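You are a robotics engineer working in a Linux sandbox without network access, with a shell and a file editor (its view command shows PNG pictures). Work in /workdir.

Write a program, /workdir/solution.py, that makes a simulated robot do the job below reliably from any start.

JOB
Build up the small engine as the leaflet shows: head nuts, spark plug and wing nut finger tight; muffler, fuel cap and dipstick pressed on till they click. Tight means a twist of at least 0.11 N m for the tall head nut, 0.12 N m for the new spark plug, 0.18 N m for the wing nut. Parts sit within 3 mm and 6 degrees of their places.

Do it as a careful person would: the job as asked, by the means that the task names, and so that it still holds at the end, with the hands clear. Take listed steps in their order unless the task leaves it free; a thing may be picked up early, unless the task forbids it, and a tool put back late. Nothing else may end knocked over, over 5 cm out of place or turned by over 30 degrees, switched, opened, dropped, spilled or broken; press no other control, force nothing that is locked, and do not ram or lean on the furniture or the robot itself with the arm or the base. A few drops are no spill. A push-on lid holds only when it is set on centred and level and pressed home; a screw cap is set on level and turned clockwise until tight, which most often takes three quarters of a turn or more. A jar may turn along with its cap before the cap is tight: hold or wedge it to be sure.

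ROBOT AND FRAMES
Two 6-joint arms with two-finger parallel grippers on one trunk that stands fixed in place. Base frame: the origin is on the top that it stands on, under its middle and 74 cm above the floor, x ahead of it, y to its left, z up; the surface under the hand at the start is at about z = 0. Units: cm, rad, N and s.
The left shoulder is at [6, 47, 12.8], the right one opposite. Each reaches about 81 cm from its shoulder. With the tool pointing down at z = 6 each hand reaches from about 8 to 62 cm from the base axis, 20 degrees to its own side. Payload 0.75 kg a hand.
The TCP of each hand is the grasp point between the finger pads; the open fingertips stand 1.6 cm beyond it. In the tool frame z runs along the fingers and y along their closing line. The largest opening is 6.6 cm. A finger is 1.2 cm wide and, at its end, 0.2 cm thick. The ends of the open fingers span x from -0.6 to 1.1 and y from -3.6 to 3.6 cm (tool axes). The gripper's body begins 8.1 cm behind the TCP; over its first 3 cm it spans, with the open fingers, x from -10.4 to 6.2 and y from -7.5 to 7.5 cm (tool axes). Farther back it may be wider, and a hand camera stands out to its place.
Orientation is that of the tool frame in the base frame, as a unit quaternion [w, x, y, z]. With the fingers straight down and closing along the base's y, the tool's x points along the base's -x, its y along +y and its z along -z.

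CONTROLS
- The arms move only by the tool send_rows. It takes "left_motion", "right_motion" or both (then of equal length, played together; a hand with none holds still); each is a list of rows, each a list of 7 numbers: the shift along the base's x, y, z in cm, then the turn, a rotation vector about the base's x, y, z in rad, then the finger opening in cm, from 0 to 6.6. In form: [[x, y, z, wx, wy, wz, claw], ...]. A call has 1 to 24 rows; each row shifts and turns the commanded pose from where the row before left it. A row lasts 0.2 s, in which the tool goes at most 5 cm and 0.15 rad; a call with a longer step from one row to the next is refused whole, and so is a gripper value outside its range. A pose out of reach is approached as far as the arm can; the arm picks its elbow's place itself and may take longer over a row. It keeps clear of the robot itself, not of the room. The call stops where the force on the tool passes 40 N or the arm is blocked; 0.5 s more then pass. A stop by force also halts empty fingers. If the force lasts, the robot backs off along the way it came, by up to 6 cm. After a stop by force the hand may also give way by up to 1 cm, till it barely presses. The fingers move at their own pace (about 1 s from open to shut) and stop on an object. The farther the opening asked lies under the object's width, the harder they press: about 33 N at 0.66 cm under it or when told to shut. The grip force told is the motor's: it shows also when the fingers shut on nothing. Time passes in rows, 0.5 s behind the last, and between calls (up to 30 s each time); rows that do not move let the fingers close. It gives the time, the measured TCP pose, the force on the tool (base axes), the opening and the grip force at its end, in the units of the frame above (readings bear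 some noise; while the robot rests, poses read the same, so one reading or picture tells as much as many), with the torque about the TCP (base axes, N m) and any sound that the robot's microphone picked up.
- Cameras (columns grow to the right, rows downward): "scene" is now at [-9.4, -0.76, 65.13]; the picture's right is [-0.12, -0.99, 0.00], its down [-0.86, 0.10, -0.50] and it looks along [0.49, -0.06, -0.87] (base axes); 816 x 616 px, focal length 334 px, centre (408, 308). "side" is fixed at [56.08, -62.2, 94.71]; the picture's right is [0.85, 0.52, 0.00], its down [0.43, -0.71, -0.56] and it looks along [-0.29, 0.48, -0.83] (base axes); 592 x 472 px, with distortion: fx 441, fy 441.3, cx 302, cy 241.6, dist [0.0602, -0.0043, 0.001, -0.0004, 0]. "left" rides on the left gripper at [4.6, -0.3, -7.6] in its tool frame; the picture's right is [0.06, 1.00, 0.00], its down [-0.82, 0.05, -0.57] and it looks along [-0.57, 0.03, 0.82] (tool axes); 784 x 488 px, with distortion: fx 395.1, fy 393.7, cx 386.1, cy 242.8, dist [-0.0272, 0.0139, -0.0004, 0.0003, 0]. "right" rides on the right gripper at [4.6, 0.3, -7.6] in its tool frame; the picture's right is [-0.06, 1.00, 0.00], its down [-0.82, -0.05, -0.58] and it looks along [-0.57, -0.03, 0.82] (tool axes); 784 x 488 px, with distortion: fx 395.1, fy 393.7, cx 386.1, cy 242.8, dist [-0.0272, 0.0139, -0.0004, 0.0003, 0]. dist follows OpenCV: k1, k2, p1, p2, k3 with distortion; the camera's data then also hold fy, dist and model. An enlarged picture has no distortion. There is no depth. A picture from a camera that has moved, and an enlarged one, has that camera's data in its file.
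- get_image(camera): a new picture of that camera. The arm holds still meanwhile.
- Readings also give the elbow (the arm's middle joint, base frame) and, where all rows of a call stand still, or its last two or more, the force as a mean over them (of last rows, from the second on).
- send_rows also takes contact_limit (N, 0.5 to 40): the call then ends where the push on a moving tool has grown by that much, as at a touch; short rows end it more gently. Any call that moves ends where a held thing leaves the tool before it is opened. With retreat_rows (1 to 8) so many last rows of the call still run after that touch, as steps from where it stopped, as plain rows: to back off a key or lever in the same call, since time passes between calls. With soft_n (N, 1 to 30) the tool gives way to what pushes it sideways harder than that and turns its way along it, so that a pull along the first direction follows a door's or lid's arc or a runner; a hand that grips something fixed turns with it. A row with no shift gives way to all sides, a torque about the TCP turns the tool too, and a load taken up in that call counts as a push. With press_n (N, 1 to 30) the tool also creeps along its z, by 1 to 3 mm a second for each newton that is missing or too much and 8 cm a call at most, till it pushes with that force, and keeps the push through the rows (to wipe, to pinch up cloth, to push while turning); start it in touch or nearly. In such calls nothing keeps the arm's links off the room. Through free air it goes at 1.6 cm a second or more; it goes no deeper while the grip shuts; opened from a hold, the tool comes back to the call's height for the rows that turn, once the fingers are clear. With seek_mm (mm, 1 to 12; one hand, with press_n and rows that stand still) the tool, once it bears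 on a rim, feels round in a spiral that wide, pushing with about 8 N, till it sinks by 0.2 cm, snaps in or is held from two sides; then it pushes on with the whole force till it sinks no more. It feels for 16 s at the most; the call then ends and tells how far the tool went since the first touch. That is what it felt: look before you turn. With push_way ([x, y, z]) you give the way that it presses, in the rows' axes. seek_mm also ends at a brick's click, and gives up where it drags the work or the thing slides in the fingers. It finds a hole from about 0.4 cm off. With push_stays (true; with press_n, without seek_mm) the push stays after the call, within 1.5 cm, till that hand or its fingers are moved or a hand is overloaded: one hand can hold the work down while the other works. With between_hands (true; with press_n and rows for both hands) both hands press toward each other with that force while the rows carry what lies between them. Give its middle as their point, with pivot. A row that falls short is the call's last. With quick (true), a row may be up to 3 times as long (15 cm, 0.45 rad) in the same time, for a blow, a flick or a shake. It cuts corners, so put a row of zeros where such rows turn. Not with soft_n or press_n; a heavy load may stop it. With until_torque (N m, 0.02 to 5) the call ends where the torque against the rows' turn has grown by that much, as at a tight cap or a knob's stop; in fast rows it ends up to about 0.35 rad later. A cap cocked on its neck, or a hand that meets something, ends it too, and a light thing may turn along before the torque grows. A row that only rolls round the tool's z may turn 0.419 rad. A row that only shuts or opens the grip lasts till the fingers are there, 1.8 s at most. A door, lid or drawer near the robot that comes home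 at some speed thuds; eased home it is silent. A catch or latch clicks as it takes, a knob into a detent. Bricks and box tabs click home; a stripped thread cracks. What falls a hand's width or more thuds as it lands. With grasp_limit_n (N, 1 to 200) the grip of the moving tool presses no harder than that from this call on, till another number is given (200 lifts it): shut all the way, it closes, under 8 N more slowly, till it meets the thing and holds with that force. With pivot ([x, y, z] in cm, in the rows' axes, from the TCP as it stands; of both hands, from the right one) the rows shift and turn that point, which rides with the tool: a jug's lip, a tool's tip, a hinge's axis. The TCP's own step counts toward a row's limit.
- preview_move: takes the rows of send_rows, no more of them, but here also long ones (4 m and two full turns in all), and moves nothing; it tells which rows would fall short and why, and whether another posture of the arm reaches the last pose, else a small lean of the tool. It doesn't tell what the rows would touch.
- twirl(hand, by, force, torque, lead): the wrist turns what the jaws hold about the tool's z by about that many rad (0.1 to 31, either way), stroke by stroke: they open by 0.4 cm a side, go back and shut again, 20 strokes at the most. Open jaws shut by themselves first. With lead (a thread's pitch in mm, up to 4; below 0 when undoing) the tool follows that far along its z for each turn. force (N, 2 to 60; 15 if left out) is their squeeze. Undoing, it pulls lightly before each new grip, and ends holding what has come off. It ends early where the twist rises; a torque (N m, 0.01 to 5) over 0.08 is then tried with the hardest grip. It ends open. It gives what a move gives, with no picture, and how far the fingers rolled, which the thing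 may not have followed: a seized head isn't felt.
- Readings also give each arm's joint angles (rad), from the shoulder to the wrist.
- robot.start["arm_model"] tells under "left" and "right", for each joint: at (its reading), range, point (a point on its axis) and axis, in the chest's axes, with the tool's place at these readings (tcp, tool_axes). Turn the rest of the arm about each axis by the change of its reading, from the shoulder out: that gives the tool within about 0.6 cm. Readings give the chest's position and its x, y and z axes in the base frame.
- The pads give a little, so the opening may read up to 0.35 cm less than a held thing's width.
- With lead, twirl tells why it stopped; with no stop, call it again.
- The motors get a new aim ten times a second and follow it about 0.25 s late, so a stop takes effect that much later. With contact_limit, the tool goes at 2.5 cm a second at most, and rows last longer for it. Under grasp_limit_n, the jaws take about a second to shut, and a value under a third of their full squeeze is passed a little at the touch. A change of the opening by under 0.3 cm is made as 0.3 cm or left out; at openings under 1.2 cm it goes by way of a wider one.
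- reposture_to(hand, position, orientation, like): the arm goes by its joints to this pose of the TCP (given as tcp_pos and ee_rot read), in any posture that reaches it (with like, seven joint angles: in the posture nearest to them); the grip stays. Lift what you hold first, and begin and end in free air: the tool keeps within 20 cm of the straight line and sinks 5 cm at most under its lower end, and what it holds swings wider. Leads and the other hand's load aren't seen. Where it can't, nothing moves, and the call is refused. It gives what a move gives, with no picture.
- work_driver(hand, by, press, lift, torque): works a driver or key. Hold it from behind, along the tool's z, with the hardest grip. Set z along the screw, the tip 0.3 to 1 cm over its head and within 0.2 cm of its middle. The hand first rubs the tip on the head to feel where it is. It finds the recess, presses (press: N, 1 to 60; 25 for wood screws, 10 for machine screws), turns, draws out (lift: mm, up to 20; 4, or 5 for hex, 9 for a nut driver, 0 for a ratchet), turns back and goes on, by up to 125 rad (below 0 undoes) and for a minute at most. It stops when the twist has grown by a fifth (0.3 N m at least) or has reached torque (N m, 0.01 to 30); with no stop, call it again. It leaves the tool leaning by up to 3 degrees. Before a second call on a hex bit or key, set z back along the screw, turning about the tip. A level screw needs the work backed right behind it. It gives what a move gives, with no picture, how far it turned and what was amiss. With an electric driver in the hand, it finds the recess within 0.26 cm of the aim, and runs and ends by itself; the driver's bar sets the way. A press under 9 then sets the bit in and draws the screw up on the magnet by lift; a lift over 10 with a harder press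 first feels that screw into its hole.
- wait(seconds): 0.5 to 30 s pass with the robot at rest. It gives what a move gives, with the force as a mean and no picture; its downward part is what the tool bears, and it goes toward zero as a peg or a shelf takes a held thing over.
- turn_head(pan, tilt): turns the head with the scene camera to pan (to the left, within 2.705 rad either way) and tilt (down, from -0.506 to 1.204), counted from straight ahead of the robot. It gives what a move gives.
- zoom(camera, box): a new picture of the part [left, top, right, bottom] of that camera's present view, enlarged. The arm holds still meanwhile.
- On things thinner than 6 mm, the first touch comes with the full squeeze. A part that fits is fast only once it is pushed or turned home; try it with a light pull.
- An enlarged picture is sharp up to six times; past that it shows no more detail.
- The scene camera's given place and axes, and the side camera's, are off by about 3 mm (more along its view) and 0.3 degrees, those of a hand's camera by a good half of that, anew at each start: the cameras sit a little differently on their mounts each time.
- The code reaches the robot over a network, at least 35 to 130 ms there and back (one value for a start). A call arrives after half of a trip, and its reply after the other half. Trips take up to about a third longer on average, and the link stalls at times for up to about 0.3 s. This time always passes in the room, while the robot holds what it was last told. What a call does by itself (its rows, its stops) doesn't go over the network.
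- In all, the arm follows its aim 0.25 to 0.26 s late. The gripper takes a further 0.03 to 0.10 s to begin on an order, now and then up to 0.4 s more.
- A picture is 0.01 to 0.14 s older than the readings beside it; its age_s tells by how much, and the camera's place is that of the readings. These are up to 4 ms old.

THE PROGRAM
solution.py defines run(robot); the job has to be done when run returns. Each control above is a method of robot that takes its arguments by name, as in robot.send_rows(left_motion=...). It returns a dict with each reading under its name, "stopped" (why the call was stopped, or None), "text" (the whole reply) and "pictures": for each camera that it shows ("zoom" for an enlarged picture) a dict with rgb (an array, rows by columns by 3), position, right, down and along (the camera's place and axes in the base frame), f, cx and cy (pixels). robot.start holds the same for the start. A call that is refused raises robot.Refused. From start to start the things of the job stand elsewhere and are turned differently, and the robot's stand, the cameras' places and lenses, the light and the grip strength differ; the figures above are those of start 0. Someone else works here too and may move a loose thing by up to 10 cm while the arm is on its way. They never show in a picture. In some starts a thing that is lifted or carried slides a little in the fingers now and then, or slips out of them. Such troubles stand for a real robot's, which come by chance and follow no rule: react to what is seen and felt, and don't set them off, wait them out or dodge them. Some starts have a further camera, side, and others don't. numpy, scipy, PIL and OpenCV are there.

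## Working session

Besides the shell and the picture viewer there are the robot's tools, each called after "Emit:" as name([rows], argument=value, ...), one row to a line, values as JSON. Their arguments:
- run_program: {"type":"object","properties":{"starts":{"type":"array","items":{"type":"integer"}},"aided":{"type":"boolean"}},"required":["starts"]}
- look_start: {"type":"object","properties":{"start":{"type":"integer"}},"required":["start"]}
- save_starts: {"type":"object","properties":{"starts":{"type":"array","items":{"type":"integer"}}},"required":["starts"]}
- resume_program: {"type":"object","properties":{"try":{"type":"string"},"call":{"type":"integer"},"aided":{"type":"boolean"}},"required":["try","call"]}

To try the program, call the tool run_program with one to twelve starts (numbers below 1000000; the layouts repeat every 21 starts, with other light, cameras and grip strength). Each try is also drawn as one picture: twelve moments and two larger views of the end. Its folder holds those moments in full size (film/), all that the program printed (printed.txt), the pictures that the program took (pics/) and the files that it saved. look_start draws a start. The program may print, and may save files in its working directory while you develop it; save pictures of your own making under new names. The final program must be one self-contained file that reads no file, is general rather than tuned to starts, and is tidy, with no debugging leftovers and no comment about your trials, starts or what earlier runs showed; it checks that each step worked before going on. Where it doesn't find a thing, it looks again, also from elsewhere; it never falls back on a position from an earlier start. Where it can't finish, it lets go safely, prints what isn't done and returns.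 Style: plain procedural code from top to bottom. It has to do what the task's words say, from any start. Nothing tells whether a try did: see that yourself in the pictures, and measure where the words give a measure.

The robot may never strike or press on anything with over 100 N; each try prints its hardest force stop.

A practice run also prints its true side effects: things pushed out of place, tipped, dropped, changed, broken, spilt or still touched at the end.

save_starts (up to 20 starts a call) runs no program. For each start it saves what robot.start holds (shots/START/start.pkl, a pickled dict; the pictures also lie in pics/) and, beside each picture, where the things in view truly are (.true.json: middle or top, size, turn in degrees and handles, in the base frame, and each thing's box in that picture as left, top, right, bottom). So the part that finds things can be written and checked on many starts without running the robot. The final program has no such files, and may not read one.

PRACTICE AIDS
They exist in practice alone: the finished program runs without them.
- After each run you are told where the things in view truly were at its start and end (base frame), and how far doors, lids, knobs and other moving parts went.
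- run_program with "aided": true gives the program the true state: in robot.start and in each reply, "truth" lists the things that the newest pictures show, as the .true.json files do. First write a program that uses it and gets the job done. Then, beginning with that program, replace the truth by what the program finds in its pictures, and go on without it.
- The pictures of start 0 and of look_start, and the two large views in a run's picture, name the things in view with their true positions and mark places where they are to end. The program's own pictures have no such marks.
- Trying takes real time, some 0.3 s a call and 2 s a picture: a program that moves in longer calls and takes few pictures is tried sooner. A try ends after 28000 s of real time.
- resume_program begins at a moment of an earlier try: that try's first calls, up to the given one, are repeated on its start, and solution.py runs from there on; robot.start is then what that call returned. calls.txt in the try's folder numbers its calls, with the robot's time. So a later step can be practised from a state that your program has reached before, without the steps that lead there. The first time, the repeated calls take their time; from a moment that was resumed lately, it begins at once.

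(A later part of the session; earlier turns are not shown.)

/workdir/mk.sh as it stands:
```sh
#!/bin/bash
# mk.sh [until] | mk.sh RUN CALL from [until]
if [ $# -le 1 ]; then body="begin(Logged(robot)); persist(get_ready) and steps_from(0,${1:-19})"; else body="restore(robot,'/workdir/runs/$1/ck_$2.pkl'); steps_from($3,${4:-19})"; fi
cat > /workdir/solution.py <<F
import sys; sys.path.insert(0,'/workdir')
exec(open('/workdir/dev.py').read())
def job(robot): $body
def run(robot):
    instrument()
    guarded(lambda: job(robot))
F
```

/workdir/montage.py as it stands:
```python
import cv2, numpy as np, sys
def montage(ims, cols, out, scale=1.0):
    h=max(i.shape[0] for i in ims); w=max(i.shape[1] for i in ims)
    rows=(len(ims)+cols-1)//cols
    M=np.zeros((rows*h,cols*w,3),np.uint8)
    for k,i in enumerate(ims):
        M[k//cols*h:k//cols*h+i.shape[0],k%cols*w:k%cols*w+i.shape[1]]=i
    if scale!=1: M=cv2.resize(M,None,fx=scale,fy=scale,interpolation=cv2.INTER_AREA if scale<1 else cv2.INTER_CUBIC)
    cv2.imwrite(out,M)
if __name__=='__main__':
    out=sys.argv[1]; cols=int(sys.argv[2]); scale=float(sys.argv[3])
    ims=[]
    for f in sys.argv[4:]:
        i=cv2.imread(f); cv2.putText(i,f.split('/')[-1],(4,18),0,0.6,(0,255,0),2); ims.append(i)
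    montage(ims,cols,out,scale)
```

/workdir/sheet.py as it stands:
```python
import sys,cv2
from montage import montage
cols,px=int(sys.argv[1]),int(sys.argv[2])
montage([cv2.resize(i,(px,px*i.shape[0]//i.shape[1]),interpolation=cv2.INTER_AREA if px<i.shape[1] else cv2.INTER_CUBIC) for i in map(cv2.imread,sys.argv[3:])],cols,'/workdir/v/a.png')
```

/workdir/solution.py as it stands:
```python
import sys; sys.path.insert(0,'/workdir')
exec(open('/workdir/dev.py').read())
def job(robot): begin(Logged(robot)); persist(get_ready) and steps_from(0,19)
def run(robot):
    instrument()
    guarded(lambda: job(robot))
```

View /workdir/runs/029_start10/film.png

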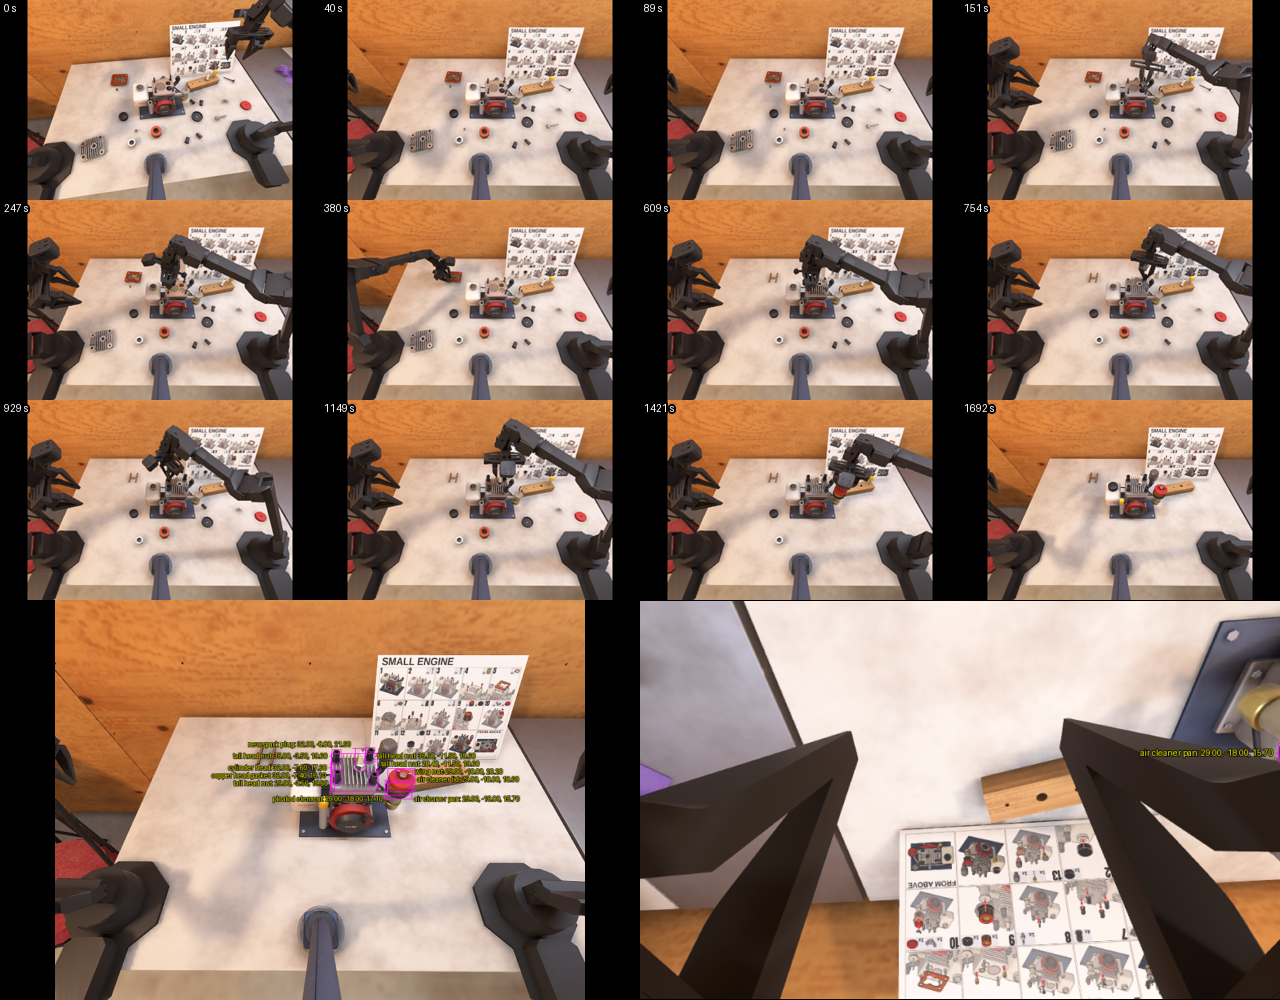

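```bash
cd /workdir; for k in 0 2 3 6 7 10; do tail -1 runs/029_start$k/log.txt; done; grep -n "STEP" runs/029_start10/log.txt | tr '\n' ' '; SKIP='engine \|settle \|^    \|^  File\|preview' ./lg 029_start10 1130 | head -120
```

```text
[920|1194s] real 1853 cpu 157
[375|446s] real 1331 cpu 697
[1653|1979s] real 2840 cpu 268
[112|240s] real 980 cpu 645
[839|1172s] real 1765 cpu 145
[1335|1692s] real 2347 cpu 149
28:[85|123s] STEP intake valve 56:[114|155s] STEP exhaust valve 83:[155|203s] STEP dowel sleeve 145:[248|295s] STEP dowel sleeve 196:[333|369s] STEP gasket 206:[349|393s] STEP gasket 240:[422|457s] STEP head 270:[467|509s] STEP head nut 330:[562|646s] STEP head nut 387:[644|773s] STEP head nut 445:[756|936s] STEP head nut 504:[855|1096s] STEP spark plug 558:[938|1204s] STEP pan 586:[977|1249s] STEP element 613:[1006|1283s] STEP lid 641:[1045|1322s] STEP wing nut 711:[1152|1481s] STEP strainer 744:[1193|1522s] STEP fuel cap 783:[1252|1585s] STEP fuel cap 790:[1257|1592s] STEP dipstick 821:[1302|1644s] STEP muffler [1145|1477s] roll 0.08/0.08 twist 0.25 w=1.63 [-2.91 -10.52 20.38] 0.5
[1146|1478s] roll 0.08/0.08 twist 0.31 w=1.66 [-2.9 -10.52 20.38] 0.4
[1147|1478s] roll 0.08/0.08 twist 0.37 w=1.66 [-2.9 -10.53 20.38] 0.4
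[1152|1481s] seated wing nut 0.14 0.40 n 465 at [-0.03 -0.02 0.11] tilt 0.8
[1152|1481s] truth [(([0.53, 0.11, -0.11]), 20.2, -109.0, 0)]
[1152|1481s] == checkpoint done wing nut
[1152|1481s] STEP strainer
[1152|1481s] plan strainer at [10.5 10. 0.] 0.92 left lean 0 [-1.5 0.2 1.9 0. 1. -0.] [-1. 0.6 0.9 -0. 1.7 0.]
[1155|1488s] part strainer 0.71 n 177 off [-0.01 -0.05 0.07] [-0.6 -0. -0.]
[1159|1491s] part strainer 0.74 n 346 off [0. -0.09 0.02] [-1.6 0.2 -0.1]
[1164|1497s] fingers (0,) w=3.26 g=12.8 F=[1.3, -1.3, 0.3] M=[0.12, 0.08, -0.05]
[1166|1498s] held strainer 0.68 (0.68/0.69) n 157 off [-0.08 -0.02 -0.02] [0.3 -1.2 -0.] w=3.26
[1171|1504s] held strainer 0.60 (0.51/0.60) n 385 off [-0.04 -0.03 0.26] [1.5 4.2 0.1] w=3.26
[1177|1508s] held strainer 0.60 (0.60/0.60) n 362 off [0. -0.03 0.04] [-0.2 0.1 0.] w=3.26
[1181|1513s] over seat [0.07 -0.03 2.66] w=3.26 g=12.5 F=[11.2, -15.6, 5.2] M=[0.08, 0.11, -0.1]
[1185|1514s] held strainer 0.58 (0.58/0.60) n 364 off [-0. 0.01 -0.07] [0.3 -0.4 -0.] w=3.26
[1187|1517s] over seat [-0.02 -0. 2.55] w=3.26 g=11.9 F=[11.0, -17.0, 6.5] M=[0.18, 0.0, -0.05]
[1188|1519s] over seat [0. -0.04 0.78] w=3.26 g=12.2 F=[9.1, -16.7, 3.2] M=[0.14, 0.02, 0.05]
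[1189|1520s] fingers (4.359999999999999,) w=4.37 g=0.1 F=[10.4, -17.0, 4.7] M=[0.17, -0.05, -0.1]
[1193|1522s] seated strainer 0.03 0.71 n 358 at [0.06 -0.16 -0.07] tilt 2.2
[1193|1522s] truth [(([0.49, 0.09, 0.07]), 14.3, 170.0, 0)]
[1193|1522s] == checkpoint done strainer
[1193|1522s] STEP fuel cap
[1193|1522s] plan fuel cap at [25.6 14.5 0.] 0.77 left lean 0 [-1. 0.3 1.9 -0. 0.9 1.1] [-1. 0.6 1. -0. 1.6 0.]
[1196|1530s] part fuel cap 0.81 n 95 off [-0.01 0.07 0.12] [-0.9 0.5 0.]
[1204|1536s] part fuel cap 0.78 n 190 off [-0.01 0.06 0.1] [-1. 0.6 0.]
[1207|1540s] fingers (0,) w=4.54 g=32.4 F=[5.0, -7.0, 0.2] M=[-0.15, -0.06, 0.07]
[1209|1542s] held fuel cap 0.78 (0.78/0.65) n 86 off [0. -0.05 0.1] [-0.5 -0.3 -0.] w=4.54
[1214|1549s] held fuel cap 0.58 (0.58/0.59) n 174 off [-0.01 0.03 -0.] [-0.2 1.9 -0.] w=4.54
[1219|1551s] held fuel cap 0.66 (0.66/0.67) n 163 off [-0.02 -0.01 -0.02] [1.4 1.1 -0.] w=4.54
[1225|1557s] over seat [0. -0.05 0.79] w=4.54 g=33.3 F=[9.6, -14.3, 4.3] M=[0.1, 0.0, 0.0]
[1226|1558s] over seat [-0.04 -0.06 0.35] w=4.54 g=32.8 F=[1.0, -2.2, 4.7] M=[-0.02, -0.12, 0.08]
[1227|1559s] fingers (5.64,) w=5.64 g=0.1 F=[-1.6, 1.0, 1.6] M=[-0.07, -0.15, -0.07]
[1231|1561s] seated fuel cap 0.35 0.74 n 97 at [-0.05 -0.01 0.25] tilt 0.7
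[1235|1563s] seated fuel cap 0.32 0.72 n 81 at [-0.03 0.03 0.28] tilt 1.0
[1236|1565s] fingers (0,) w=0.0 g=23.9 F=[-2.0, 3.8, -5.4] M=[-0.17, 0.01, 0.0]
[1244|1570s] . {'press_n': 10, 'push_way': [0, 0, -1]} [32.83, 3.61, 18.35] [4.8, -8.9, 14.3] 
[1245|1573s] ! send_rows heard=snap
[1245|1573s] . {'press_n': 17, 'push_way': [0, 0, -1]} [32.78, 3.64, 18.28] [2.0, -4.5, 22.3] heard=snap
[1250|1577s] seated fuel cap 0.32 0.68 n 87 at [-0.04 0.03 0.2] tilt 0.4
[1250|1577s] TROUBLE the fuel cap stands too high []
[1252|1585s] STEP fuel cap
[1257|1592s] seated fuel cap 0.16 0.76 n 99 at [-0.07 0.01 0.11] tilt 0.6
[1257|1592s] truth []
[1257|1592s] == checkpoint done fuel cap
[1257|1592s] STEP dipstick
[1257|1592s] plan dipstick at [44.2 -41.3 0.3] 0.50 right lean 15 [0.1 0.1 2. 0.1 0.9 -0.4] [1.3 0.4 1.2 -0.2 1.3 1.]
[1260|1600s] part dipstick 0.54 n 99 off [0.01 0.02 -0.03] [0.5 0.2 -0.]
[1266|1604s] part dipstick 0.57 n 199 off [0.02 0.03 -0.02] [0.6 0.1 -0.]
[1272|1610s] fingers (0,) w=2.14 g=33.5 F=[-0.1, -0.3, -0.6] M=[-0.06, 0.17, -0.09]
[1274|1613s] held dipstick 0.72 (0.72/0.76) n 112 off [-0.04 -0.04 0.02] [0. -0.2 -0.] w=2.14
[1279|1622s] held dipstick 0.51 (0.51/0.51) n 268 off [0.06 0.06 -0.08] [-0.2 -0.4 0.] w=2.14
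[1283|1623s] held dipstick 0.49 (0.49/0.50) n 268 off [-0.02 -0.02 0.03] [0.3 0. -0.1] w=2.14
[1291|1631s] over seat [-0.01 0.09 7.2] w=2.14 g=33.1 F=[5.7, 17.8, 5.9] M=[-0.19, -0.04, 0.05]
[1293|1637s] over seat [-0.04 -0.05 0.38] w=2.14 g=33.0 F=[1.0, 3.8, 3.7] M=[-0.17, -0.01, 0.04]
[1294|1638s] fingers (3.24,) w=3.24 g=0.1 F=[-2.3, -5.6, 0.4] M=[0.12, 0.04, 0.15]
[1298|1640s] seated dipstick None 0.31 n 254 at [-0.06 -0.02 0.15] tilt 0.2
[1302|1644s] seated dipstick 0.15 0.53 n 258 at [0.02 0.03 0.13] tilt 0.3
[1302|1644s] truth []
[1302|1644s] == checkpoint done dipstick
[1302|1644s] STEP muffler
[1302|1644s] plan muffler at [50.1 -10.6 2.1] 2.00 right lean -82 [0.8 0.8 1. -0.1 1.3 1.2] [0.3 0.5 1.6 1.3 1.7 1.]
[1306|1656s] part muffler 0.62 n 238 off [0.06 -0.08 -0.03] [-0.1 -0.2 0.3]
[1310|1659s] part muffler 0.59 n 455 off [0.07 -0.09 -0.07] [-0.1 -0.4 0.4]
[1313|1663s] fingers (0,) w=4.08 g=32.6 F=[-2.8, -2.9, 2.9] M=[0.1, -0.09, -0.05]
[1315|1664s] held muffler 0.69 (0.69/0.67) n 175 off [0.05 0.03 -0.04] [-0. -0.1 -0.1] w=4.08
[1321|1675s] held muffler 0.55 (0.55/0.54) n 547 off [0. 0.05 -0.05] [0. 0.1 0.2] w=4.08
[1325|1676s] held muffler 0.50 (0.50/0.47) n 334 off [0.03 -0.03 -0.] [-0. 0.1 -0.1] w=4.08
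[1327|1679s] over seat [-0.06 -0.03 0.97] w=4.08 g=32.9 F=[1.4, 1.0, 3.7] M=[0.06, 0.11, 0.07]
[1328|1680s] over seat [-0. 0.02 0.62] w=4.08 g=32.7 F=[0.4, 0.2, 2.6] M=[0.01, 0.17, 0.07]
[1329|1681s] fingers (5.18,) w=5.18 g=0.1 F=[-4.8, -1.7, 1.5] M=[0.05, -0.09, -0.05]
[1333|1683s] seated muffler 0.17 0.49 n 366 at [0.05 -0.02 0.21] tilt 0.9
[1333|1683s] truth []
[1333|1683s] == checkpoint done muffler
[1335|1692s] real 2347 cpu 149
```

```bash
cd /workdir; export SKIP='engine \|settle \|^    \|^  File\|preview'; ./lg 029_start2 37 | grep -n "dowel" | head -60; ls runs/029_start2/ck*; grep "survey:" runs/029_start*/log.txt | cut -c1-600
```

```text
1:[65|68s] found with scene missing ['dowel sleeve']
3:[69|98s] blob left [42. 1.] 68 dowel sleeve
44:[245|257s] STEP dowel sleeve
45:[247|257s] plan dowel sleeve at [22.5 49.8 -0.] 1.32 left lean 0 [0.2 -0.3 2.7 0. 0.8 -0.1] [-1. 0.4 1.2 0. 1.5 -0.]
46:[247|257s] plan dowel sleeve at [41.4 1.6 0.] inf
47:[249|257s] plan dowel sleeve at [22.5 49.8 -0.] 1.32 left lean 0 [0.2 -0.3 2.7 0. 0.8 -0.1] [-1. 0.4 1.2 0. 1.5 -0.]
48:[252|270s] part dowel sleeve 0.66 n 105 off [0.08 0.04 -0.09] [-0. 0.2 0.]
49:[256|273s] part dowel sleeve 0.66 n 209 off [0.12 0.05 -0.12] [0.2 0.1 0.]
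51:[262|278s] held dowel sleeve 0.52 (0.52/0.58) n 70 off [0.03 0.04 -0.01] [-0.3 3.1 -0.] w=1.08
52:[267|286s] held dowel sleeve 0.68 (0.59/0.68) n 72 off [0.25 0. -0.38] [0.6 -2.7 -0.] w=1.08
53:[273|289s] held dowel sleeve 0.71 (0.71/0.69) n 74 off [-0.01 0. -0.02] [0.3 0.4 -0.] w=1.08
55:[285|297s] held dowel sleeve 0.69 (0.69/0.69) n 75 off [-0.01 0. -0.02] [0.2 0.3 -0.] w=1.08
57:[297|306s] held dowel sleeve 0.63 (0.63/0.64) n 73 off [0.01 -0. -0.03] [0.1 1.3 0.] w=1.08
59:[309|314s] held dowel sleeve 0.73 (0.30/0.73) n 61 off [-0.04 -0.02 -0.02] [-0.3 11.9 0.1] w=1.08
62:[317|323s] held dowel sleeve 0.71 (0.71/0.44) n 63 off [0.02 0.01 0.02] [0.4 0.1 -0.1] w=1.08
64:[329|332s] held dowel sleeve 0.69 (0.69/0.46) n 62 off [-0.06 -0.01 -0.04] [-0.3 0.2 0.1] w=1.08
66:[336|339s] TROUBLE the dowel sleeve does not go in ['bring:196', 'lower_into:163']
68:[344|373s] STEP dowel sleeve
69:[344|373s] plan dowel sleeve at [11.5 -7.5 0.] 1.29 left lean 0 [-1.5 0.8 1. 0. 1.3 -0.] [-1.1 0.4 1.2 0. 1.5 -0.]
70:[344|373s] plan dowel sleeve at [41.4 1.6 0.] inf
71:[344|373s] plan dowel sleeve at [11.5 -7.5 0.] 1.29 left lean 0 [-1.5 0.8 1. 0. 1.3 -0.] [-1.1 0.4 1.2 0. 1.5 -0.]
72:[347|383s] part dowel sleeve 0.69 n 97 off [-0. -0.13 -0.] [0.2 0. -0.]
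73:[352|387s] part dowel sleeve 0.71 n 203 off [-0. -0.12 0.01] [0.3 -0.2 0.]
75:[356|391s] held dowel sleeve 0.66 (0.66/0.70) n 67 off [0.06 0.01 0.02] [0.7 0.6 0.] w=1.06
76:[361|398s] held dowel sleeve 0.55 (0.55/0.53) n 71 off [-0. 0.04 0.02] [-0.1 0.4 0.] w=1.06
77:[365|399s] held dowel sleeve 0.58 (0.58/0.65) n 69 off [-0.01 0.02 0.02] [0.6 0. -0.] w=1.06
81:[373|409s] seated dowel sleeve 0.01 0.57 n 219 at [0.03 -0.03 0.02] tilt 0.4
83:[373|409s] == checkpoint done dowel sleeve
84:[373|409s] STEP dowel sleeve
85:[373|409s] plan dowel sleeve at [41.4 1.6 0.] inf
86:[373|409s] plan dowel sleeve at [41.4 1.6 0.] inf
87:[373|409s] plan dowel sleeve at [41.4 1.6 0.] inf
88:[373|409s] plan dowel sleeve at [41.4 1.6 0.] inf
89:[373|409s] plan dowel sleeve at [41.4 1.6 0.] inf
90:[373|409s] plan dowel sleeve at [41.4 1.6 0.] inf
91:[373|409s] plan dowel sleeve at [41.4 1.6 0.] inf
92:[373|409s] plan dowel sleeve at [41.4 1.6 0.] inf
93:[373|409s] plan dowel sleeve at [41.4 1.6 0.] inf
94:[373|409s] plan dowel sleeve at [41.4 1.6 0.] inf
95:[373|409s] plan dowel sleeve at [41.4 1.6 0.] inf
96:[373|409s] plan dowel sleeve at [41.4 1.6 0.] inf
97:[373|409s] TROUBLE there is no way to take the dowel sleeve ['bring:199']
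98:[375|446s] STEP dowel sleeve
99:[375|446s] plan dowel sleeve at [41.4 1.6 0.] inf
100:[375|446s] plan dowel sleeve at [41.4 1.6 0.] inf
101:[375|446s] plan dowel sleeve at [41.4 1.6 0.] inf
102:[375|446s] plan dowel sleeve at [41.4 1.6 0.] inf
103:[375|446s] plan dowel sleeve at [41.4 1.6 0.] inf
104:[375|446s] plan dowel sleeve at [41.4 1.6 0.] inf
105:[375|446s] plan dowel sleeve at [41.4 1.6 0.] inf
106:[375|446s] plan dowel sleeve at [41.4 1.6 0.] inf
107:[375|446s] plan dowel sleeve at [41.4 1.6 0.] inf
108:[375|446s] plan dowel sleeve at [41.4 1.6 0.] inf
109:[375|446s] plan dowel sleeve at [41.4 1.6 0.] inf
110:[375|446s] plan dowel sleeve at [41.4 1.6 0.] inf
111:[375|446s] TROUBLE there is no way to take the dowel sleeve ['bring:199']
112:[375|446s] STEP dowel sleeve
113:[375|446s] plan dowel sleeve at [41.4 1.6 0.] inf
114:[375|446s] plan dowel sleeve at [41.4 1.6 0.] inf
115:[375|446s] plan dowel sleeve at [41.4 1.6 0.] inf
runs/029_start2/ck_114.pkl
runs/029_start2/ck_245.pkl
runs/029_start2/ck_373.pkl
runs/029_start2/ck_69.pkl
runs/029_start0/log.txt:[75|114s] survey: head[18 21] dipstick[ 44 -37] spark plug[ 44 -33] wing nut[ 36 -42] gasket[50 27] muffler[47 41] element[10  0] strainer[20 -1] lid[ 21 -31] head nut[  8 -25] head nut[ 22 -46] head nut[ 17 -19] intake valve[ 32 -14] head nut[ 28 -21] dowel sleeve[35 41] dowel sleeve[57 13] pan[50  6] exhaust valve[47 -5] fuel cap[35 21]
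runs/029_start10/log.txt:[85|123s] survey: head[11 28] gasket[53 18] dowel sleeve[45 19] dipstick[ 44 -41] spark plug[ 43 -37] head nut[ 29 -29] element[15 -2] pan[ 21 -25] fuel cap[26 15] lid[ 24 -55] exhaust valve[ 45 -53] strainer[10 10] head nut[ 30 -25] wing nut[ 28 -44] head nut[ 10 -23] head nut[  9 -17] dowel sleeve[17  8] muffler[47 -9] intake valve[ 19 -38]
runs/029_start10/log.txt:[372|410s] survey: dipstick[ 44 -41] spark plug[ 43 -37] head[11 28] gasket[53 16] element[15 -2] pan[ 21 -25] fuel cap[26 15] lid[ 24 -55] strainer[10 10] head nut[ 30 -25] head nut[ 29 -29] wing nut[ 28 -44] head nut[ 10 -23] head nut[  9 -17] muffler[47 -9]
runs/029_start2/log.txt:[69|98s] survey: gasket[42 24] dipstick[ 46 -26] spark plug[ 45 -21] head[53  4] muffler[46 41] element[ 30 -30] fuel cap[26 41] lid[ 32 -48] pan[13  7] strainer[23 22] exhaust valve[  5 -32] head nut[ 24 -32] intake valve[ 13 -14] head nut[ 32 -18] head nut[ 24 -15] head nut[ 43 -43] wing nut[ 40 -37] dowel sleeve[23 50] dowel sleeve[41  2]
runs/029_start3/log.txt:[78|115s] survey: head[ 7 23] gasket[41 28] muffler[42 40] strainer[30 28] dipstick[ 46 -36] spark plug[ 46 -32] pan[ 29 -36] lid[ 19 -17] head nut[ 16 -40] exhaust valve[ 33 -20] head nut[10 -4] head nut[11  2] wing nut[ 18 -33] intake valve[52  6] dowel sleeve[52 22] dowel sleeve[31 18] head nut[42 -6] fuel cap[47 14] element[52 -2]
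runs/029_start3/log.txt:[284|348s] survey: dipstick[ 46 -36] spark plug[ 46 -32] head[ 7 23] gasket[41 28] muffler[42 40] strainer[30 28] pan[ 29 -36] lid[ 19 -17] head nut[ 16 -40] head nut[10 -4] head nut[11  2] wing nut[ 18 -33] fuel cap[47 13] dowel sleeve[52 13] head nut[42 -6]
runs/029_start3/log.txt:[442|512s] survey: dipstick[ 46 -36] spark plug[ 46 -32] head[ 7 22] muffler[42 40] pan[ 29 -36] lid[ 19 -17] strainer[30 28] head nut[ 16 -40] head nut[10 -4] head nut[11  2] wing nut[ 18 -33] fuel cap[47 13] head nut[42 -6] element[53 -2]
runs/029_start3/log.txt:[1244|1610s] survey: dipstick[ 46 -36] muffler[42 40] strainer[30 28] fuel cap[47 14]
runs/029_start3/log.txt:[1342|1698s] survey: dipstick[ 46 -36] muffler[42 40] strainer[30 28] fuel cap[47 13]
runs/029_start3/log.txt:[1441|1785s] survey: dipstick[ 46 -36] muffler[42 40] strainer[30 28] fuel cap[47 13]
runs/029_start3/log.txt:[1546|1871s] survey: dipstick[ 46 -36] muffler[42 40] strainer[30 28] fuel cap[47 13]
runs/029_start3/log.txt:[1642|1961s] survey: dipstick[ 46 -36] muffler[42 40] strainer[30 28] fuel cap[47 14]
runs/029_start6/log.txt:[63|104s] survey: head[24 28] gasket[41 31] muffler[24 39] dowel sleeve[15 23] dipstick[ 41 -34] spark plug[ 41 -29] intake valve[ 34 -23] element[ 16 -16] pan[51  0] lid[ 24 -39] strainer[ 9 31] fuel cap[46 18] head nut[ 30 -17] head nut[11 14] wing nut[ 25 -18] dowel sleeve[12  5] head nut[46  9] exhaust valve[42 -7] head nut[41 -1]
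runs/029_start7/log.txt:[67|106s] survey: head[29 27] dipstick[ 37 -30] spark plug[ 35 -26] intake valve[ 23 -17] head nut[ 25 -34] gasket[51 31] muffler[12 29] element[51 -1] strainer[43 41] exhaust valve[ 16 -31] lid[ 10 -18] pan[53  8] head nut[ 45 -43] head nut[ 39 -44] wing nut[ 30 -44] dowel sleeve[22 39] fuel cap[44  8] head nut[45 -2] dowel sleeve[45 22]
```

```bash
cd /workdir; export SKIP='engine \|settle \|^    \|^  File\|preview'; grep -h -B6 -A1 "TROUBLE the arm was held\|TROUBLE the head is not\|TROUBLE.*not where" runs/029_start{0,3,7,10}/log.txt | grep -v "engine \|preview" | cut -c1-190
```

```text
[852|1077s]   seated spark plug 0.54 score 0.56 n 540 at [-0.04 -0.08  0.48] tilt 0.1
[853|1077s]    ! send_rows stopped=stopped in row 6 (left hand): the force on the tool passed its limit at 44 N (the readings are from after the 
[855|1081s]    ! send_rows stopped=stopped in row 5 (left hand): the force on the tool passed its limit at 46 N (the readings are from after the 
[856|1083s] TROUBLE the arm was held up ['screw_down:273', '<lambda>:48', 'settle:162']
[858|1091s] STEP spark plug
--
[154|200s]   plan dowel sleeve at [51.7 22.1 -0. ] 1.29 left lean 0 [-0.5  0.7  1.2  0.   1.2  0. ] [-1.1  0.4  1.2 -0.   1.5  0. ]
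[154|200s]   plan dowel sleeve at [31.2 18.2  0. ] 2.52 left lean -38 [-0.5  0.3  2.  -0.8  1.  -1. ] [-0.8  0.6  1.  -0.6  1.9 -1.1]
[154|200s]   plan dowel sleeve at [51.7 22.1 -0. ] 1.29 left lean 0 [-0.5  0.7  1.2  0.   1.2  0. ] [-1.1  0.4  1.2 -0.   1.5  0. ]
[158|214s]   part dowel sleeve True score 0.61 n 106 off [ 0.03 -0.73 -0.08] [ 0.3  0.2 -0. ]
[160|217s]   settle 1 calls [0.04 0.   0.02] 0.24
[161|217s]   part dowel sleeve False score 0.34 n 211 off [ 0.02 -0.72 -0.08] [ 0.3  0.2 -0. ]
[161|217s] TROUBLE the dowel sleeve is not where it was ['bring:195', 'take:123', 'lose:14']
[162|221s] STEP dowel sleeve
--
[377|449s]   part head True score 0.72 n 1743 off [-0.06  0.01 -0.08] [-0.1 -0.3  0.1]
[379|452s]   settle 1 calls [ 0.02 -0.01  0.67] 0.45
[380|456s]   fingers (0,) w=0.0 g=20.3 F=[-2.6, 3.3, 4.0] M=[-0.08, -0.04, 0.09]
[381|456s]    ! send_rows stopped=stopped in row 9 (left hand): the force on the tool passed its limit at 49 N (the readings are from after the 
[383|460s]   fingers (0,) w=0.0 g=0.1 F=[-1.3, -2.5, -0.4] M=[0.02, -0.05, 0.09]
[385|462s]   held head score 0.28 (0.28/0.24) n 513 off [ 0.04 -0.01 -0.04] [-0.1  0.5 -0.2] w=0.0
[385|462s] TROUBLE the head is not in the hand ['bring:195', 'take:138', '<lambda>:48', 'sight_held:53']
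[386|467s] STEP head
--
[944|1242s]   seated spark plug 0.52 score 0.53 n 530 at [0.01 0.04 0.43] tilt 0.3
[945|1242s]    ! send_rows stopped=stopped in row 5 (left hand): the force on the tool passed its limit at 40 N (the readings are from after the 
[947|1245s]    ! reposture_to stopped=stopped (left hand): the force on the tool passed its limit at 48 N (the readings are from after the stop); th
[948|1247s] TROUBLE the arm was held up ['screw_down:273', '<lambda>:48', 'settle:173']
[950|1256s] STEP spark plug
--
[1138|1488s]   held wing nut score 0.48 (0.48/0.55) n 106 off [ 0.08 -0.03  0.04] [0.1 0.  1. ] w=0.86
[1142|1497s]   fingers (1.98,) w=1.98 g=0.0 F=[-0.8, 0.3, 1.9] M=[-0.13, 0.07, -0.04]
[1143|1499s]   plan wing nut at [10.8  6.8  0.7] 2.41 left lean -68 [-1.2  0.2  2.1 -0.5  0.7  1.5] [-1.5  0.6  1.2  1.2  1.2  1.5]
[1148|1516s]   part wing nut True score 0.41 n 246 off [ 0.14 -0.24 -0.24] [-0.   0.   3.7]
[1148|1516s]   plan wing nut at [11.   6.5  0.5] 3.22 right lean 90 [ 1.5  0.8  1.  -0.   1.3  0.6] [ 0.6  0.6  1.4  1.4  2.  -2.1]
[1153|1530s]   part wing nut False score 0.35 n 242 off [ 0.37  0.35 -0.19] [-0.1 -0.1 -5.7]
[1153|1530s] TROUBLE the wing nut is not where it was ['bring:195', 'take:123', 'lose:14']
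[1155|1537s] STEP wing nut
--
[768|1050s]   seated spark plug 0.52 score 0.48 n 545 at [ 0.15 -0.1   0.46] tilt 0.2
[769|1050s]    ! send_rows stopped=stopped in row 5 (left hand): the force on the tool passed its limit at 40 N (the readings are from after the 
[771|1054s]    ! reposture_to stopped=stopped (left hand): the force on the tool passed its limit at 43 N (the readings are from after the stop); th
[772|1056s] TROUBLE the arm was held up ['screw_down:273', '<lambda>:48', 'settle:173']
[774|1063s] STEP spark plug
--
[337|378s]   settle 0 calls [-0.05  0.04  0.04] 0.2
[338|378s]   part gasket True score 0.77 n 581 off [ 0.01  0.03 -0.07] [ 0.2 -0.   0. ]
[343|383s]   settle 4 calls [0.08 0.04 0.56] 0.28
[344|384s]   fingers (0,) w=2.23 g=12.5 F=[-9.2, 4.1, 1.9] M=[-0.02, -0.21, -0.04]
[346|386s]   held gasket score 0.64 (0.18/0.64) n 221 off [0.32 0.   0.5 ] [ 1.5 17.3 -0.6] w=2.21
[347|386s]    ! send_rows stopped=stopped in row 4 (left hand): the held thing left the tool; the commanded pose is now the measured one
[348|389s] TROUBLE the arm was held up ['bring:196', 'lower_into:149', 'travel:233']
[349|393s] STEP gasket
```

```bash
cd /workdir; cat rawlog.py; python3 rawlog.py 029_start0 848 857 left | cut -c1-220; SKIP='engine \|^    \|^  File\|preview' ./lg 029_start0 820 915 | cut -c1-170; ls runs/029_start0/ov | awk -F_ '$1>=848 && $1<=870'
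```

```text
import pickle,sys,numpy as np
np.set_printoptions(precision=2,suppress=True,linewidth=200)
L=pickle.load(open(f'/workdir/runs/{sys.argv[1]}/log.pkl','rb')); a,b=int(sys.argv[2]),int(sys.argv[3]); h=sys.argv[4]
for n,name,k,r in L:
    if a<=n<=b and h+'_tcp_pos' in r:
        m=k.get(h+'_motion'); s=np.array(m)[:,:3].sum(0) if m else ''
        print(n,name[:6],len(m) if m else '',s,'->',r[h+'_tcp_pos'],'q',r[h+'_joint angles'],'F',r[h+'_ft_force'],r[h+'_wrist_torque'],(r['stopped'] or '')[:60],[x for x in r if 'reach' in x or 'hear' in x])
848 send_r   -> [17.95, 27.11, 33.39] q [1.045, -0.742, 0.0, 1.937, -0.019, 1.353, -0.026] F [0.3, -0.4, -0.6] [0.08, 0.05, 0.05]  []
849 send_r 16 [ 12.76 -24.55  -8.59] -> [30.42, 3.07, 26.02] q [1.079, 0.665, 0.0, 0.447, -0.044, 2.021, 1.59] F [-7.5, 16.0, 9.4] [-0.24, -0.2, -0.15]  []
853 send_r 7 [ 1.63 -1.55 -2.81] -> [30.37, 3.1, 26.06] q [1.075, 0.721, 0.0, 0.342, -0.031, 2.093, 1.606] F [5.1, -7.6, 9.3] [0.18, 0.18, -0.08] stopped in row 6 (left hand): the force on the tool passed i []
854 repost   -> [30.44, 3.03, 25.84] q [1.075, 0.712, 0.0, 0.367, -0.033, 2.073, 1.606] F [6.7, -12.8, 7.9] [0.08, 0.02, -0.04]  []
855 send_r 5 [ 1.94 -2.28 -5.03] -> [30.37, 3.12, 25.95] q [1.073, 0.691, 0.0, 0.401, -0.028, 2.056, 1.609] F [5.6, -9.3, 11.3] [0.04, -0.09, 0.08] stopped in row 5 (left hand): the force on the tool passed i []
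856 repost   -> [30.29, 3.25, 26.38] q [1.073, 0.684, 0.0, 0.4, -0.028, 2.059, 1.609] F [-8.0, 14.0, -8.6] [-0.11, -0.09, 0.0]  []
857 send_r 20 [-10.51  44.23   2.91] -> [19.8, 47.48, 30.01] q [0.014, -0.744, 0.0, 1.939, -0.037, 1.855, -0.009] F [2.6, -3.4, 5.8] [0.09, 0.14, 0.14]  []
[820|1044s] fingers (0,) w=1.98 g=33.3 F=[5.0, 2.7, 2.7] M=[-0.04, 0.16, -0.05]
[822|1046s] held spark plug 0.57 (0.57/0.25) n 221 off [0.01 -0.07 0.01] [0.2 0.9 -0.1] w=1.98
[827|1053s] held spark plug 0.55 (0.55/0.48) n 381 off [-0. 0.15 -0.02] [-0. -0.5 0.] w=1.98
[830|1057s] settle 3 calls [-0.04 -0.02 -0.04] 0.2
[833|1057s] held spark plug 0.58 (0.58/0.36) n 384 off [0.03 -0.04 -0.02] [0. -0.1 -0.] w=1.98
[840|1064s] settle 7 calls [-0.01 -0.01 0.21] 0.09
[841|1065s] over seat [0.02 0.04 0.63] w=1.98 g=33.5 F=[9.6, 18.7, 6.7] M=[-0.18, 0.05, 0.01]
[842|1066s] over seat [-0.01 -0. 0.52] w=1.98 g=33.3 F=[8.6, 17.2, 5.9] M=[-0.3, 0.17, 0.04]
[843|1068s] fingers (3.08,) w=3.08 g=0.1 F=[9.4, 17.6, 4.8] M=[-0.17, -0.01, 0.0]
[847|1069s] seated spark plug 0.46 0.44 n 597 at [-0.1 0.06 0.36] tilt 0.7
[852|1077s] seated spark plug 0.54 0.56 n 540 at [-0.04 -0.08 0.48] tilt 0.1
[853|1077s] ! send_rows stopped=stopped in row 6 (left hand): the force on the tool passed its limit at 44 N (the readings are from after the 
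[855|1081s] ! send_rows stopped=stopped in row 5 (left hand): the force on the tool passed its limit at 46 N (the readings are from after the 
[856|1083s] TROUBLE the arm was held up ['screw_down:273', '<lambda>:48', 'settle:162']
[858|1091s] STEP spark plug
[863|1098s] seated spark plug 0.52 0.52 n 765 at [-0.05 -0.05 0.58] tilt 0.4
[867|1104s] seated spark plug 0.55 0.53 n 548 at [-0.05 -0.05 0.48] tilt 0.2
[876|1114s] settle 8 calls [0.02 0.03 -0.22] 0.5
[879|1115s] ! send_rows stopped=stopped in row 2 (left hand): the torque grew by the amount asked; the commanded pose is now the measured one
[880|1117s] roll -0.00/4.23 twist -0.03 w=2.26 [-0.17 -1.26 20.22] 0.1
[883|1122s] roll 3.84/3.85 twist 0.17 w=2.26 [-0.07 -1.28 20.15] 0.1
[884|1125s] settle 0 calls [0.12 -0.06 0.] 0.12
[885|1131s] roll 5.21/5.24 twist 0.20 w=2.24 [-0.02 -1.3 20.2] 0.6
[886|1135s] settle 0 calls [0.06 -0.04 0.12] 0.3
[887|1140s] roll 5.21/5.24 twist 0.15 w=2.24 [-0.03 -1.27 20.18] 0.4
[890|1145s] settle 2 calls [-0.04 -0.07 -0.09] 0.11
[891|1149s] roll 5.22/5.23 twist 0.14 w=2.19 [0.01 -1.31 19.83] 0.3
[896|1157s] settle 4 calls [0.01 0.03 -0.18] 0.32
[897|1159s] roll 1.71/1.72 twist 0.14 w=1.99 [-0.28 -1.21 20.03] 0.3
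[911|1174s] settle 1 calls [0.01 0.14 0.11] 0.36
[913|1176s] roll 0.29/0.30 twist 0.39 w=1.98 [0.04 -1.12 20.04] 0.8
0852_03_set_spark_plug_0.56.jpg
0852_04_set_spark_plug_0.56.jpg
0852_05_set_spark_plug_0.56.jpg
0863_06_set_spark_plug_0.52.jpg
0863_07_set_spark_plug_0.52.jpg
0863_08_set_spark_plug_0.52.jpg
0867_09_set_spark_plug_0.53.jpg
0867_10_set_spark_plug_0.53.jpg
0867_11_set_spark_plug_0.53.jpg
```

```bash
cd /workdir; python3 rawlog.py 029_start3 374 383 left | cut -c1-200; echo; python3 rawlog.py 029_start10 335 347 left | cut -c1-200; grep -h "settle" runs/029_start*/log.txt | awk '{gsub(/[][]/," "); n=NF; if ($(n-1)>0.15) print}' | head -50
```

```text
374 repost   -> [7.04, 25.11, 6.73] q [1.347, -0.422, 0.0, 2.578, 0.262, 0.827, -0.897] F [-1.1, -0.8, -0.4] [0.16, -0.04, -0.05]  []
375 repost   -> [7.05, 25.11, 6.74] q [1.347, -0.422, 0.0, 2.578, 0.262, 0.827, -0.897] F [-1.9, 0.0, -2.2] [0.03, -0.05, 0.0]  []
376 repost   -> [7.16, 25.06, 6.76] q [1.347, -0.422, 0.0, 2.578, 0.257, 0.824, -0.895] F [1.7, -4.5, -1.0] [-0.03, 0.02, -0.05]  []
378 send_r 4 [-0.63 -0.44 -2.91] -> [6.78, 24.41, 4.71] q [1.375, -0.351, 0.0, 2.609, 0.283, 0.703, -0.906] F [-0.2, 14.8, 25.8] [0.09, -0.61, 0.27]  []
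379 repost   -> [6.75, 24.42, 4.75] q [1.379, -0.344, 0.0, 2.601, 0.274, 0.721, -0.899] F [1.2, 3.7, -0.5] [-0.17, -0.08, -0.02]  []
380 send_r 2 [0. 0. 0.] -> [6.46, 24.42, 4.89] q [1.388, -0.346, 0.0, 2.597, 0.279, 0.731, -0.892] F [-2.6, 3.3, 4.0] [-0.08, -0.04, 0.09]  []
381 send_r 9 [-0.    0.25 -1.39] -> [6.47, 23.7, 4.9] q [1.384, -0.339, 0.0, 2.595, 0.305, 0.693, -0.911] F [0.1, -1.3, 0.3] [-0.14, -0.09, -0.03] stopped in row 9 (left hand): the force on the tool p
382 repost   -> [6.42, 23.73, 4.91] q [1.384, -0.339, 0.0, 2.595, 0.307, 0.696, -0.916] F [-1.3, -2.0, -0.3] [0.05, -0.04, 0.03]  []
383 send_r 2 [0. 0. 0.] -> [6.42, 23.73, 4.91] q [1.384, -0.339, 0.0, 2.595, 0.309, 0.696, -0.916] F [-1.3, -2.5, -0.4] [0.02, -0.05, 0.09]  []

335 send_r 18 [ 16.66  30.93 -15.18] -> [50.33, 21.92, 7.74] q [0.36, 0.497, 0.0, 1.429, 0.456, 1.114, -1.4] F [2.6, -1.4, 4.5] [0.08, 0.13, 0.0]  []
337 send_r 4 [-0.39 -1.41 -2.41] -> [50.03, 20.93, 5.46] q [0.38, 0.531, 0.0, 1.454, 0.469, 1.056, -1.414] F [2.4, -0.4, 5.0] [0.11, 0.13, -0.01]  []
339 send_r 4 [-0.02 -1.08 -2.61] -> [50.09, 19.97, 3.33] q [0.398, 0.571, 0.0, 1.463, 0.487, 0.998, -1.422] F [-5.6, 3.8, 8.5] [0.19, 0.0, -0.07]  []
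340 repost   -> [50.2, 19.88, 3.33] q [0.4, 0.574, 0.0, 1.456, 0.483, 1.0, -1.414] F [-11.1, 5.4, 5.6] [-0.05, -0.18, 0.03]  []
341 repost   -> [50.23, 19.86, 3.3] q [0.401, 0.574, 0.0, 1.456, 0.48, 0.998, -1.414] F [3.7, 0.3, 12.1] [0.04, 0.04, 0.02]  []
342 repost   -> [50.22, 19.85, 3.29] q [0.401, 0.576, 0.0, 1.456, 0.48, 0.998, -1.414] F [-4.7, 2.9, 13.3] [0.16, -0.37, 0.02]  []
343 repost   -> [50.08, 19.86, 3.37] q [0.401, 0.574, 0.0, 1.452, 0.473, 1.009, -1.408] F [-8.2, 4.0, 0.6] [-0.08, -0.18, -0.01]  []
344 send_r 2 [0. 0. 0.] -> [50.07, 19.84, 3.39] q [0.403, 0.576, 0.0, 1.45, 0.473, 1.011, -1.405] F [-9.2, 4.1, 1.9] [-0.02, -0.21, -0.04]  []
345 send_r 4 [0.3  0.12 3.08] -> [49.96, 19.97, 4.9] q [0.403, 0.552, 0.0, 1.436, 0.457, 1.049, -1.384] F [-1.1, 0.7, -6.9] [-0.1, -0.08, 0.03]  []
347 send_r 17 [-22.69 -24.64  17.8 ] -> [49.19, 13.45, 12.95] q [0.529, 0.48, 0.0, 1.293, 0.419, 1.094, -1.108] F [5.1, -2.9, 1.3] [0.05, 0.16, -0.01] stopped in row 4 (left hand): the held thing left
 285|378s    settle 7 calls   0.13 -0.02  0.2   0.4
 539|653s    settle 8 calls  0.13 0.05 0.73  1.46
 628|780s    settle 8 calls  0.05 0.05 0.21  0.08
 840|1064s    settle 7 calls  -0.01 -0.01  0.21  0.09
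 129|176s    settle 6 calls  0.04 0.02 0.29  0.18
 175|228s    settle 7 calls  0.01 0.08 0.17  0.35
 343|383s    settle 4 calls  0.08 0.04 0.56  0.28
 523|570s    settle 7 calls  -0.1  -0.    0.21  0.33
 667|801s    settle 7 calls  0.07 0.02 0.17  0.21
 1116|1427s    settle 0 calls   0.04 -0.08  0.16  0.11
 201|198s    settle 5 calls  0.03 0.   0.2   0.1
 94|135s    settle 7 calls   0.1  -0.11  0.28  0.44
 338|407s    settle 4 calls  -0.06 -0.04  0.32  0.23
 379|452s    settle 1 calls   0.02 -0.01  0.67  0.45
 721|904s    settle 1 calls  -0.01 -0.07  0.33  0.29
 818|1057s    settle 7 calls   0.13 -0.03  0.2   0.34
 859|1117s    settle 1 calls  0.01 0.01 0.16  0.1
 866|1145s    settle 1 calls   0.02 -0.01  0.16  0.1
 969|1280s    settle 8 calls  -0.01  0.05  0.34  0.51
 111|168s    settle 1 calls  -0.   -0.02  0.35  0.28
 237|307s    settle 7 calls   0.09 -0.01  0.18  0.29
 467|611s    settle 1 calls  0.01 0.   0.18  0.36
 484|648s    settle 1 calls   0.03 -0.07  0.17  0.3
 575|747s    settle 7 calls  0.1  0.05 0.35  0.58
 714|986s    settle 3 calls   0.   -0.02  0.17  0.15
```

```bash
cd /workdir; ls runs/029_start3/ov | awk -F_ '$1>=370 && $1<=386'; ls runs/029_start10/ov | awk -F_ '$1>=335 && $1<=347';  ls runs/029_start2/ov | awk -F_ '$1>=260 && $1<=310'; rm -f v/a.png; python3 sheet.py 4 380 runs/029_start3/ov/0377* runs/029_start3/ov/0385* runs/029_start10/ov/0338* runs/029_start10/ov/0346* runs/029_start2/ov/0262* runs/029_start2/ov/0267*
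```

```text
0377_03_see_head_0.72.jpg
0385_04_held_head_0.28.jpg
0336_95_see_gasket_0.80.jpg
0338_96_see_gasket_0.77.jpg
0346_97_held_gasket_0.64.jpg
0262_48_held_dowel_sleeve_0.52.jpg
0267_49_held_dowel_sleeve_0.68.jpg
0267_50_held_dowel_sleeve_0.68.jpg
0267_51_held_dowel_sleeve_0.68.jpg
0273_52_held_dowel_sleeve_0.71.jpg
0273_53_held_dowel_sleeve_0.71.jpg
0273_54_held_dowel_sleeve_0.71.jpg
0285_55_held_dowel_sleeve_0.69.jpg
0285_56_held_dowel_sleeve_0.69.jpg
0285_57_held_dowel_sleeve_0.69.jpg
0297_58_held_dowel_sleeve_0.63.jpg
0297_59_held_dowel_sleeve_0.63.jpg
0297_60_held_dowel_sleeve_0.63.jpg
0309_61_held_dowel_sleeve_0.73.jpg
0309_62_held_dowel_sleeve_0.73.jpg
0309_63_held_dowel_sleeve_0.73.jpg
```

View /workdir/v/a.png

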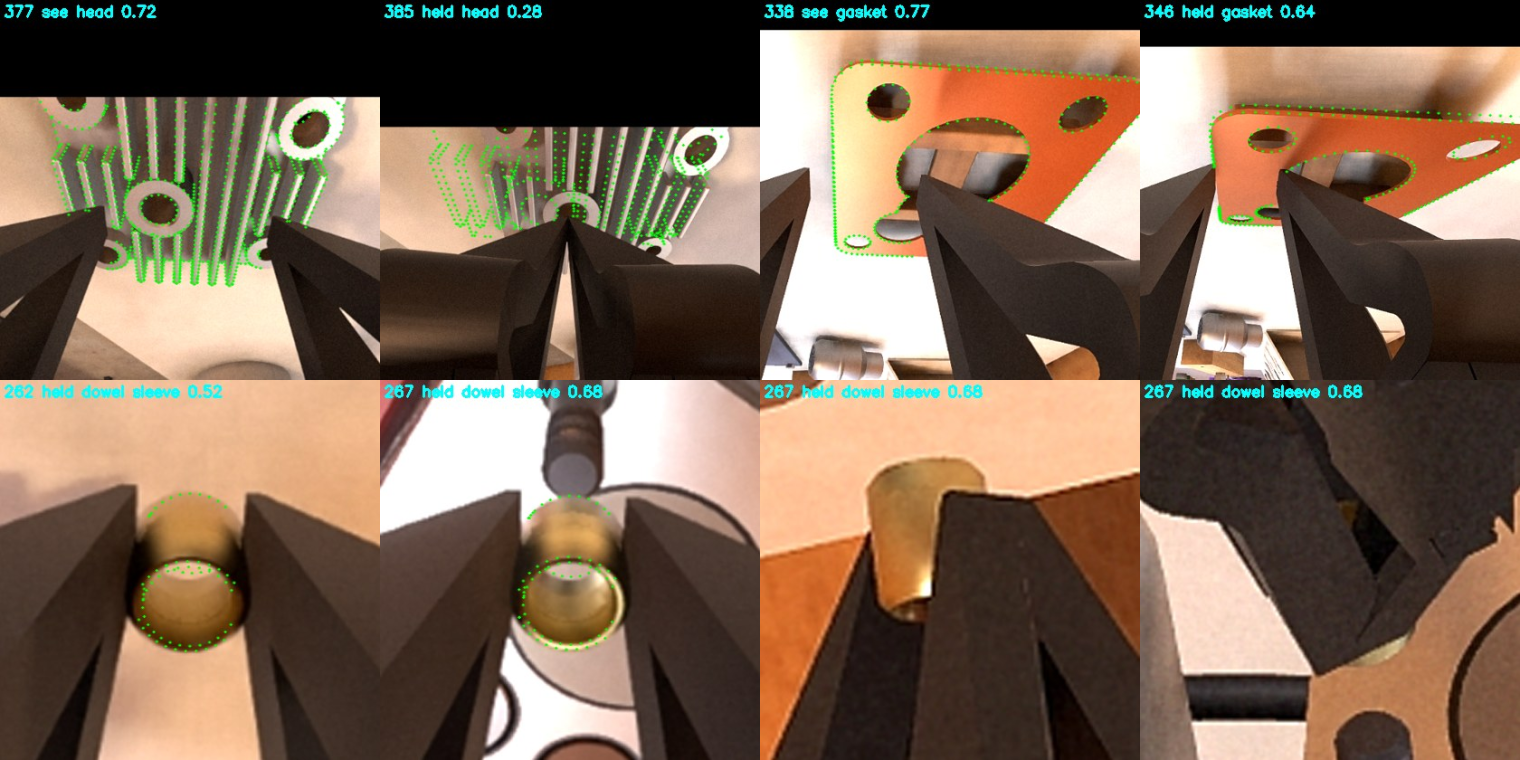

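```bash
cd /workdir; ./mk.sh 0
```

```text
(no output)
```

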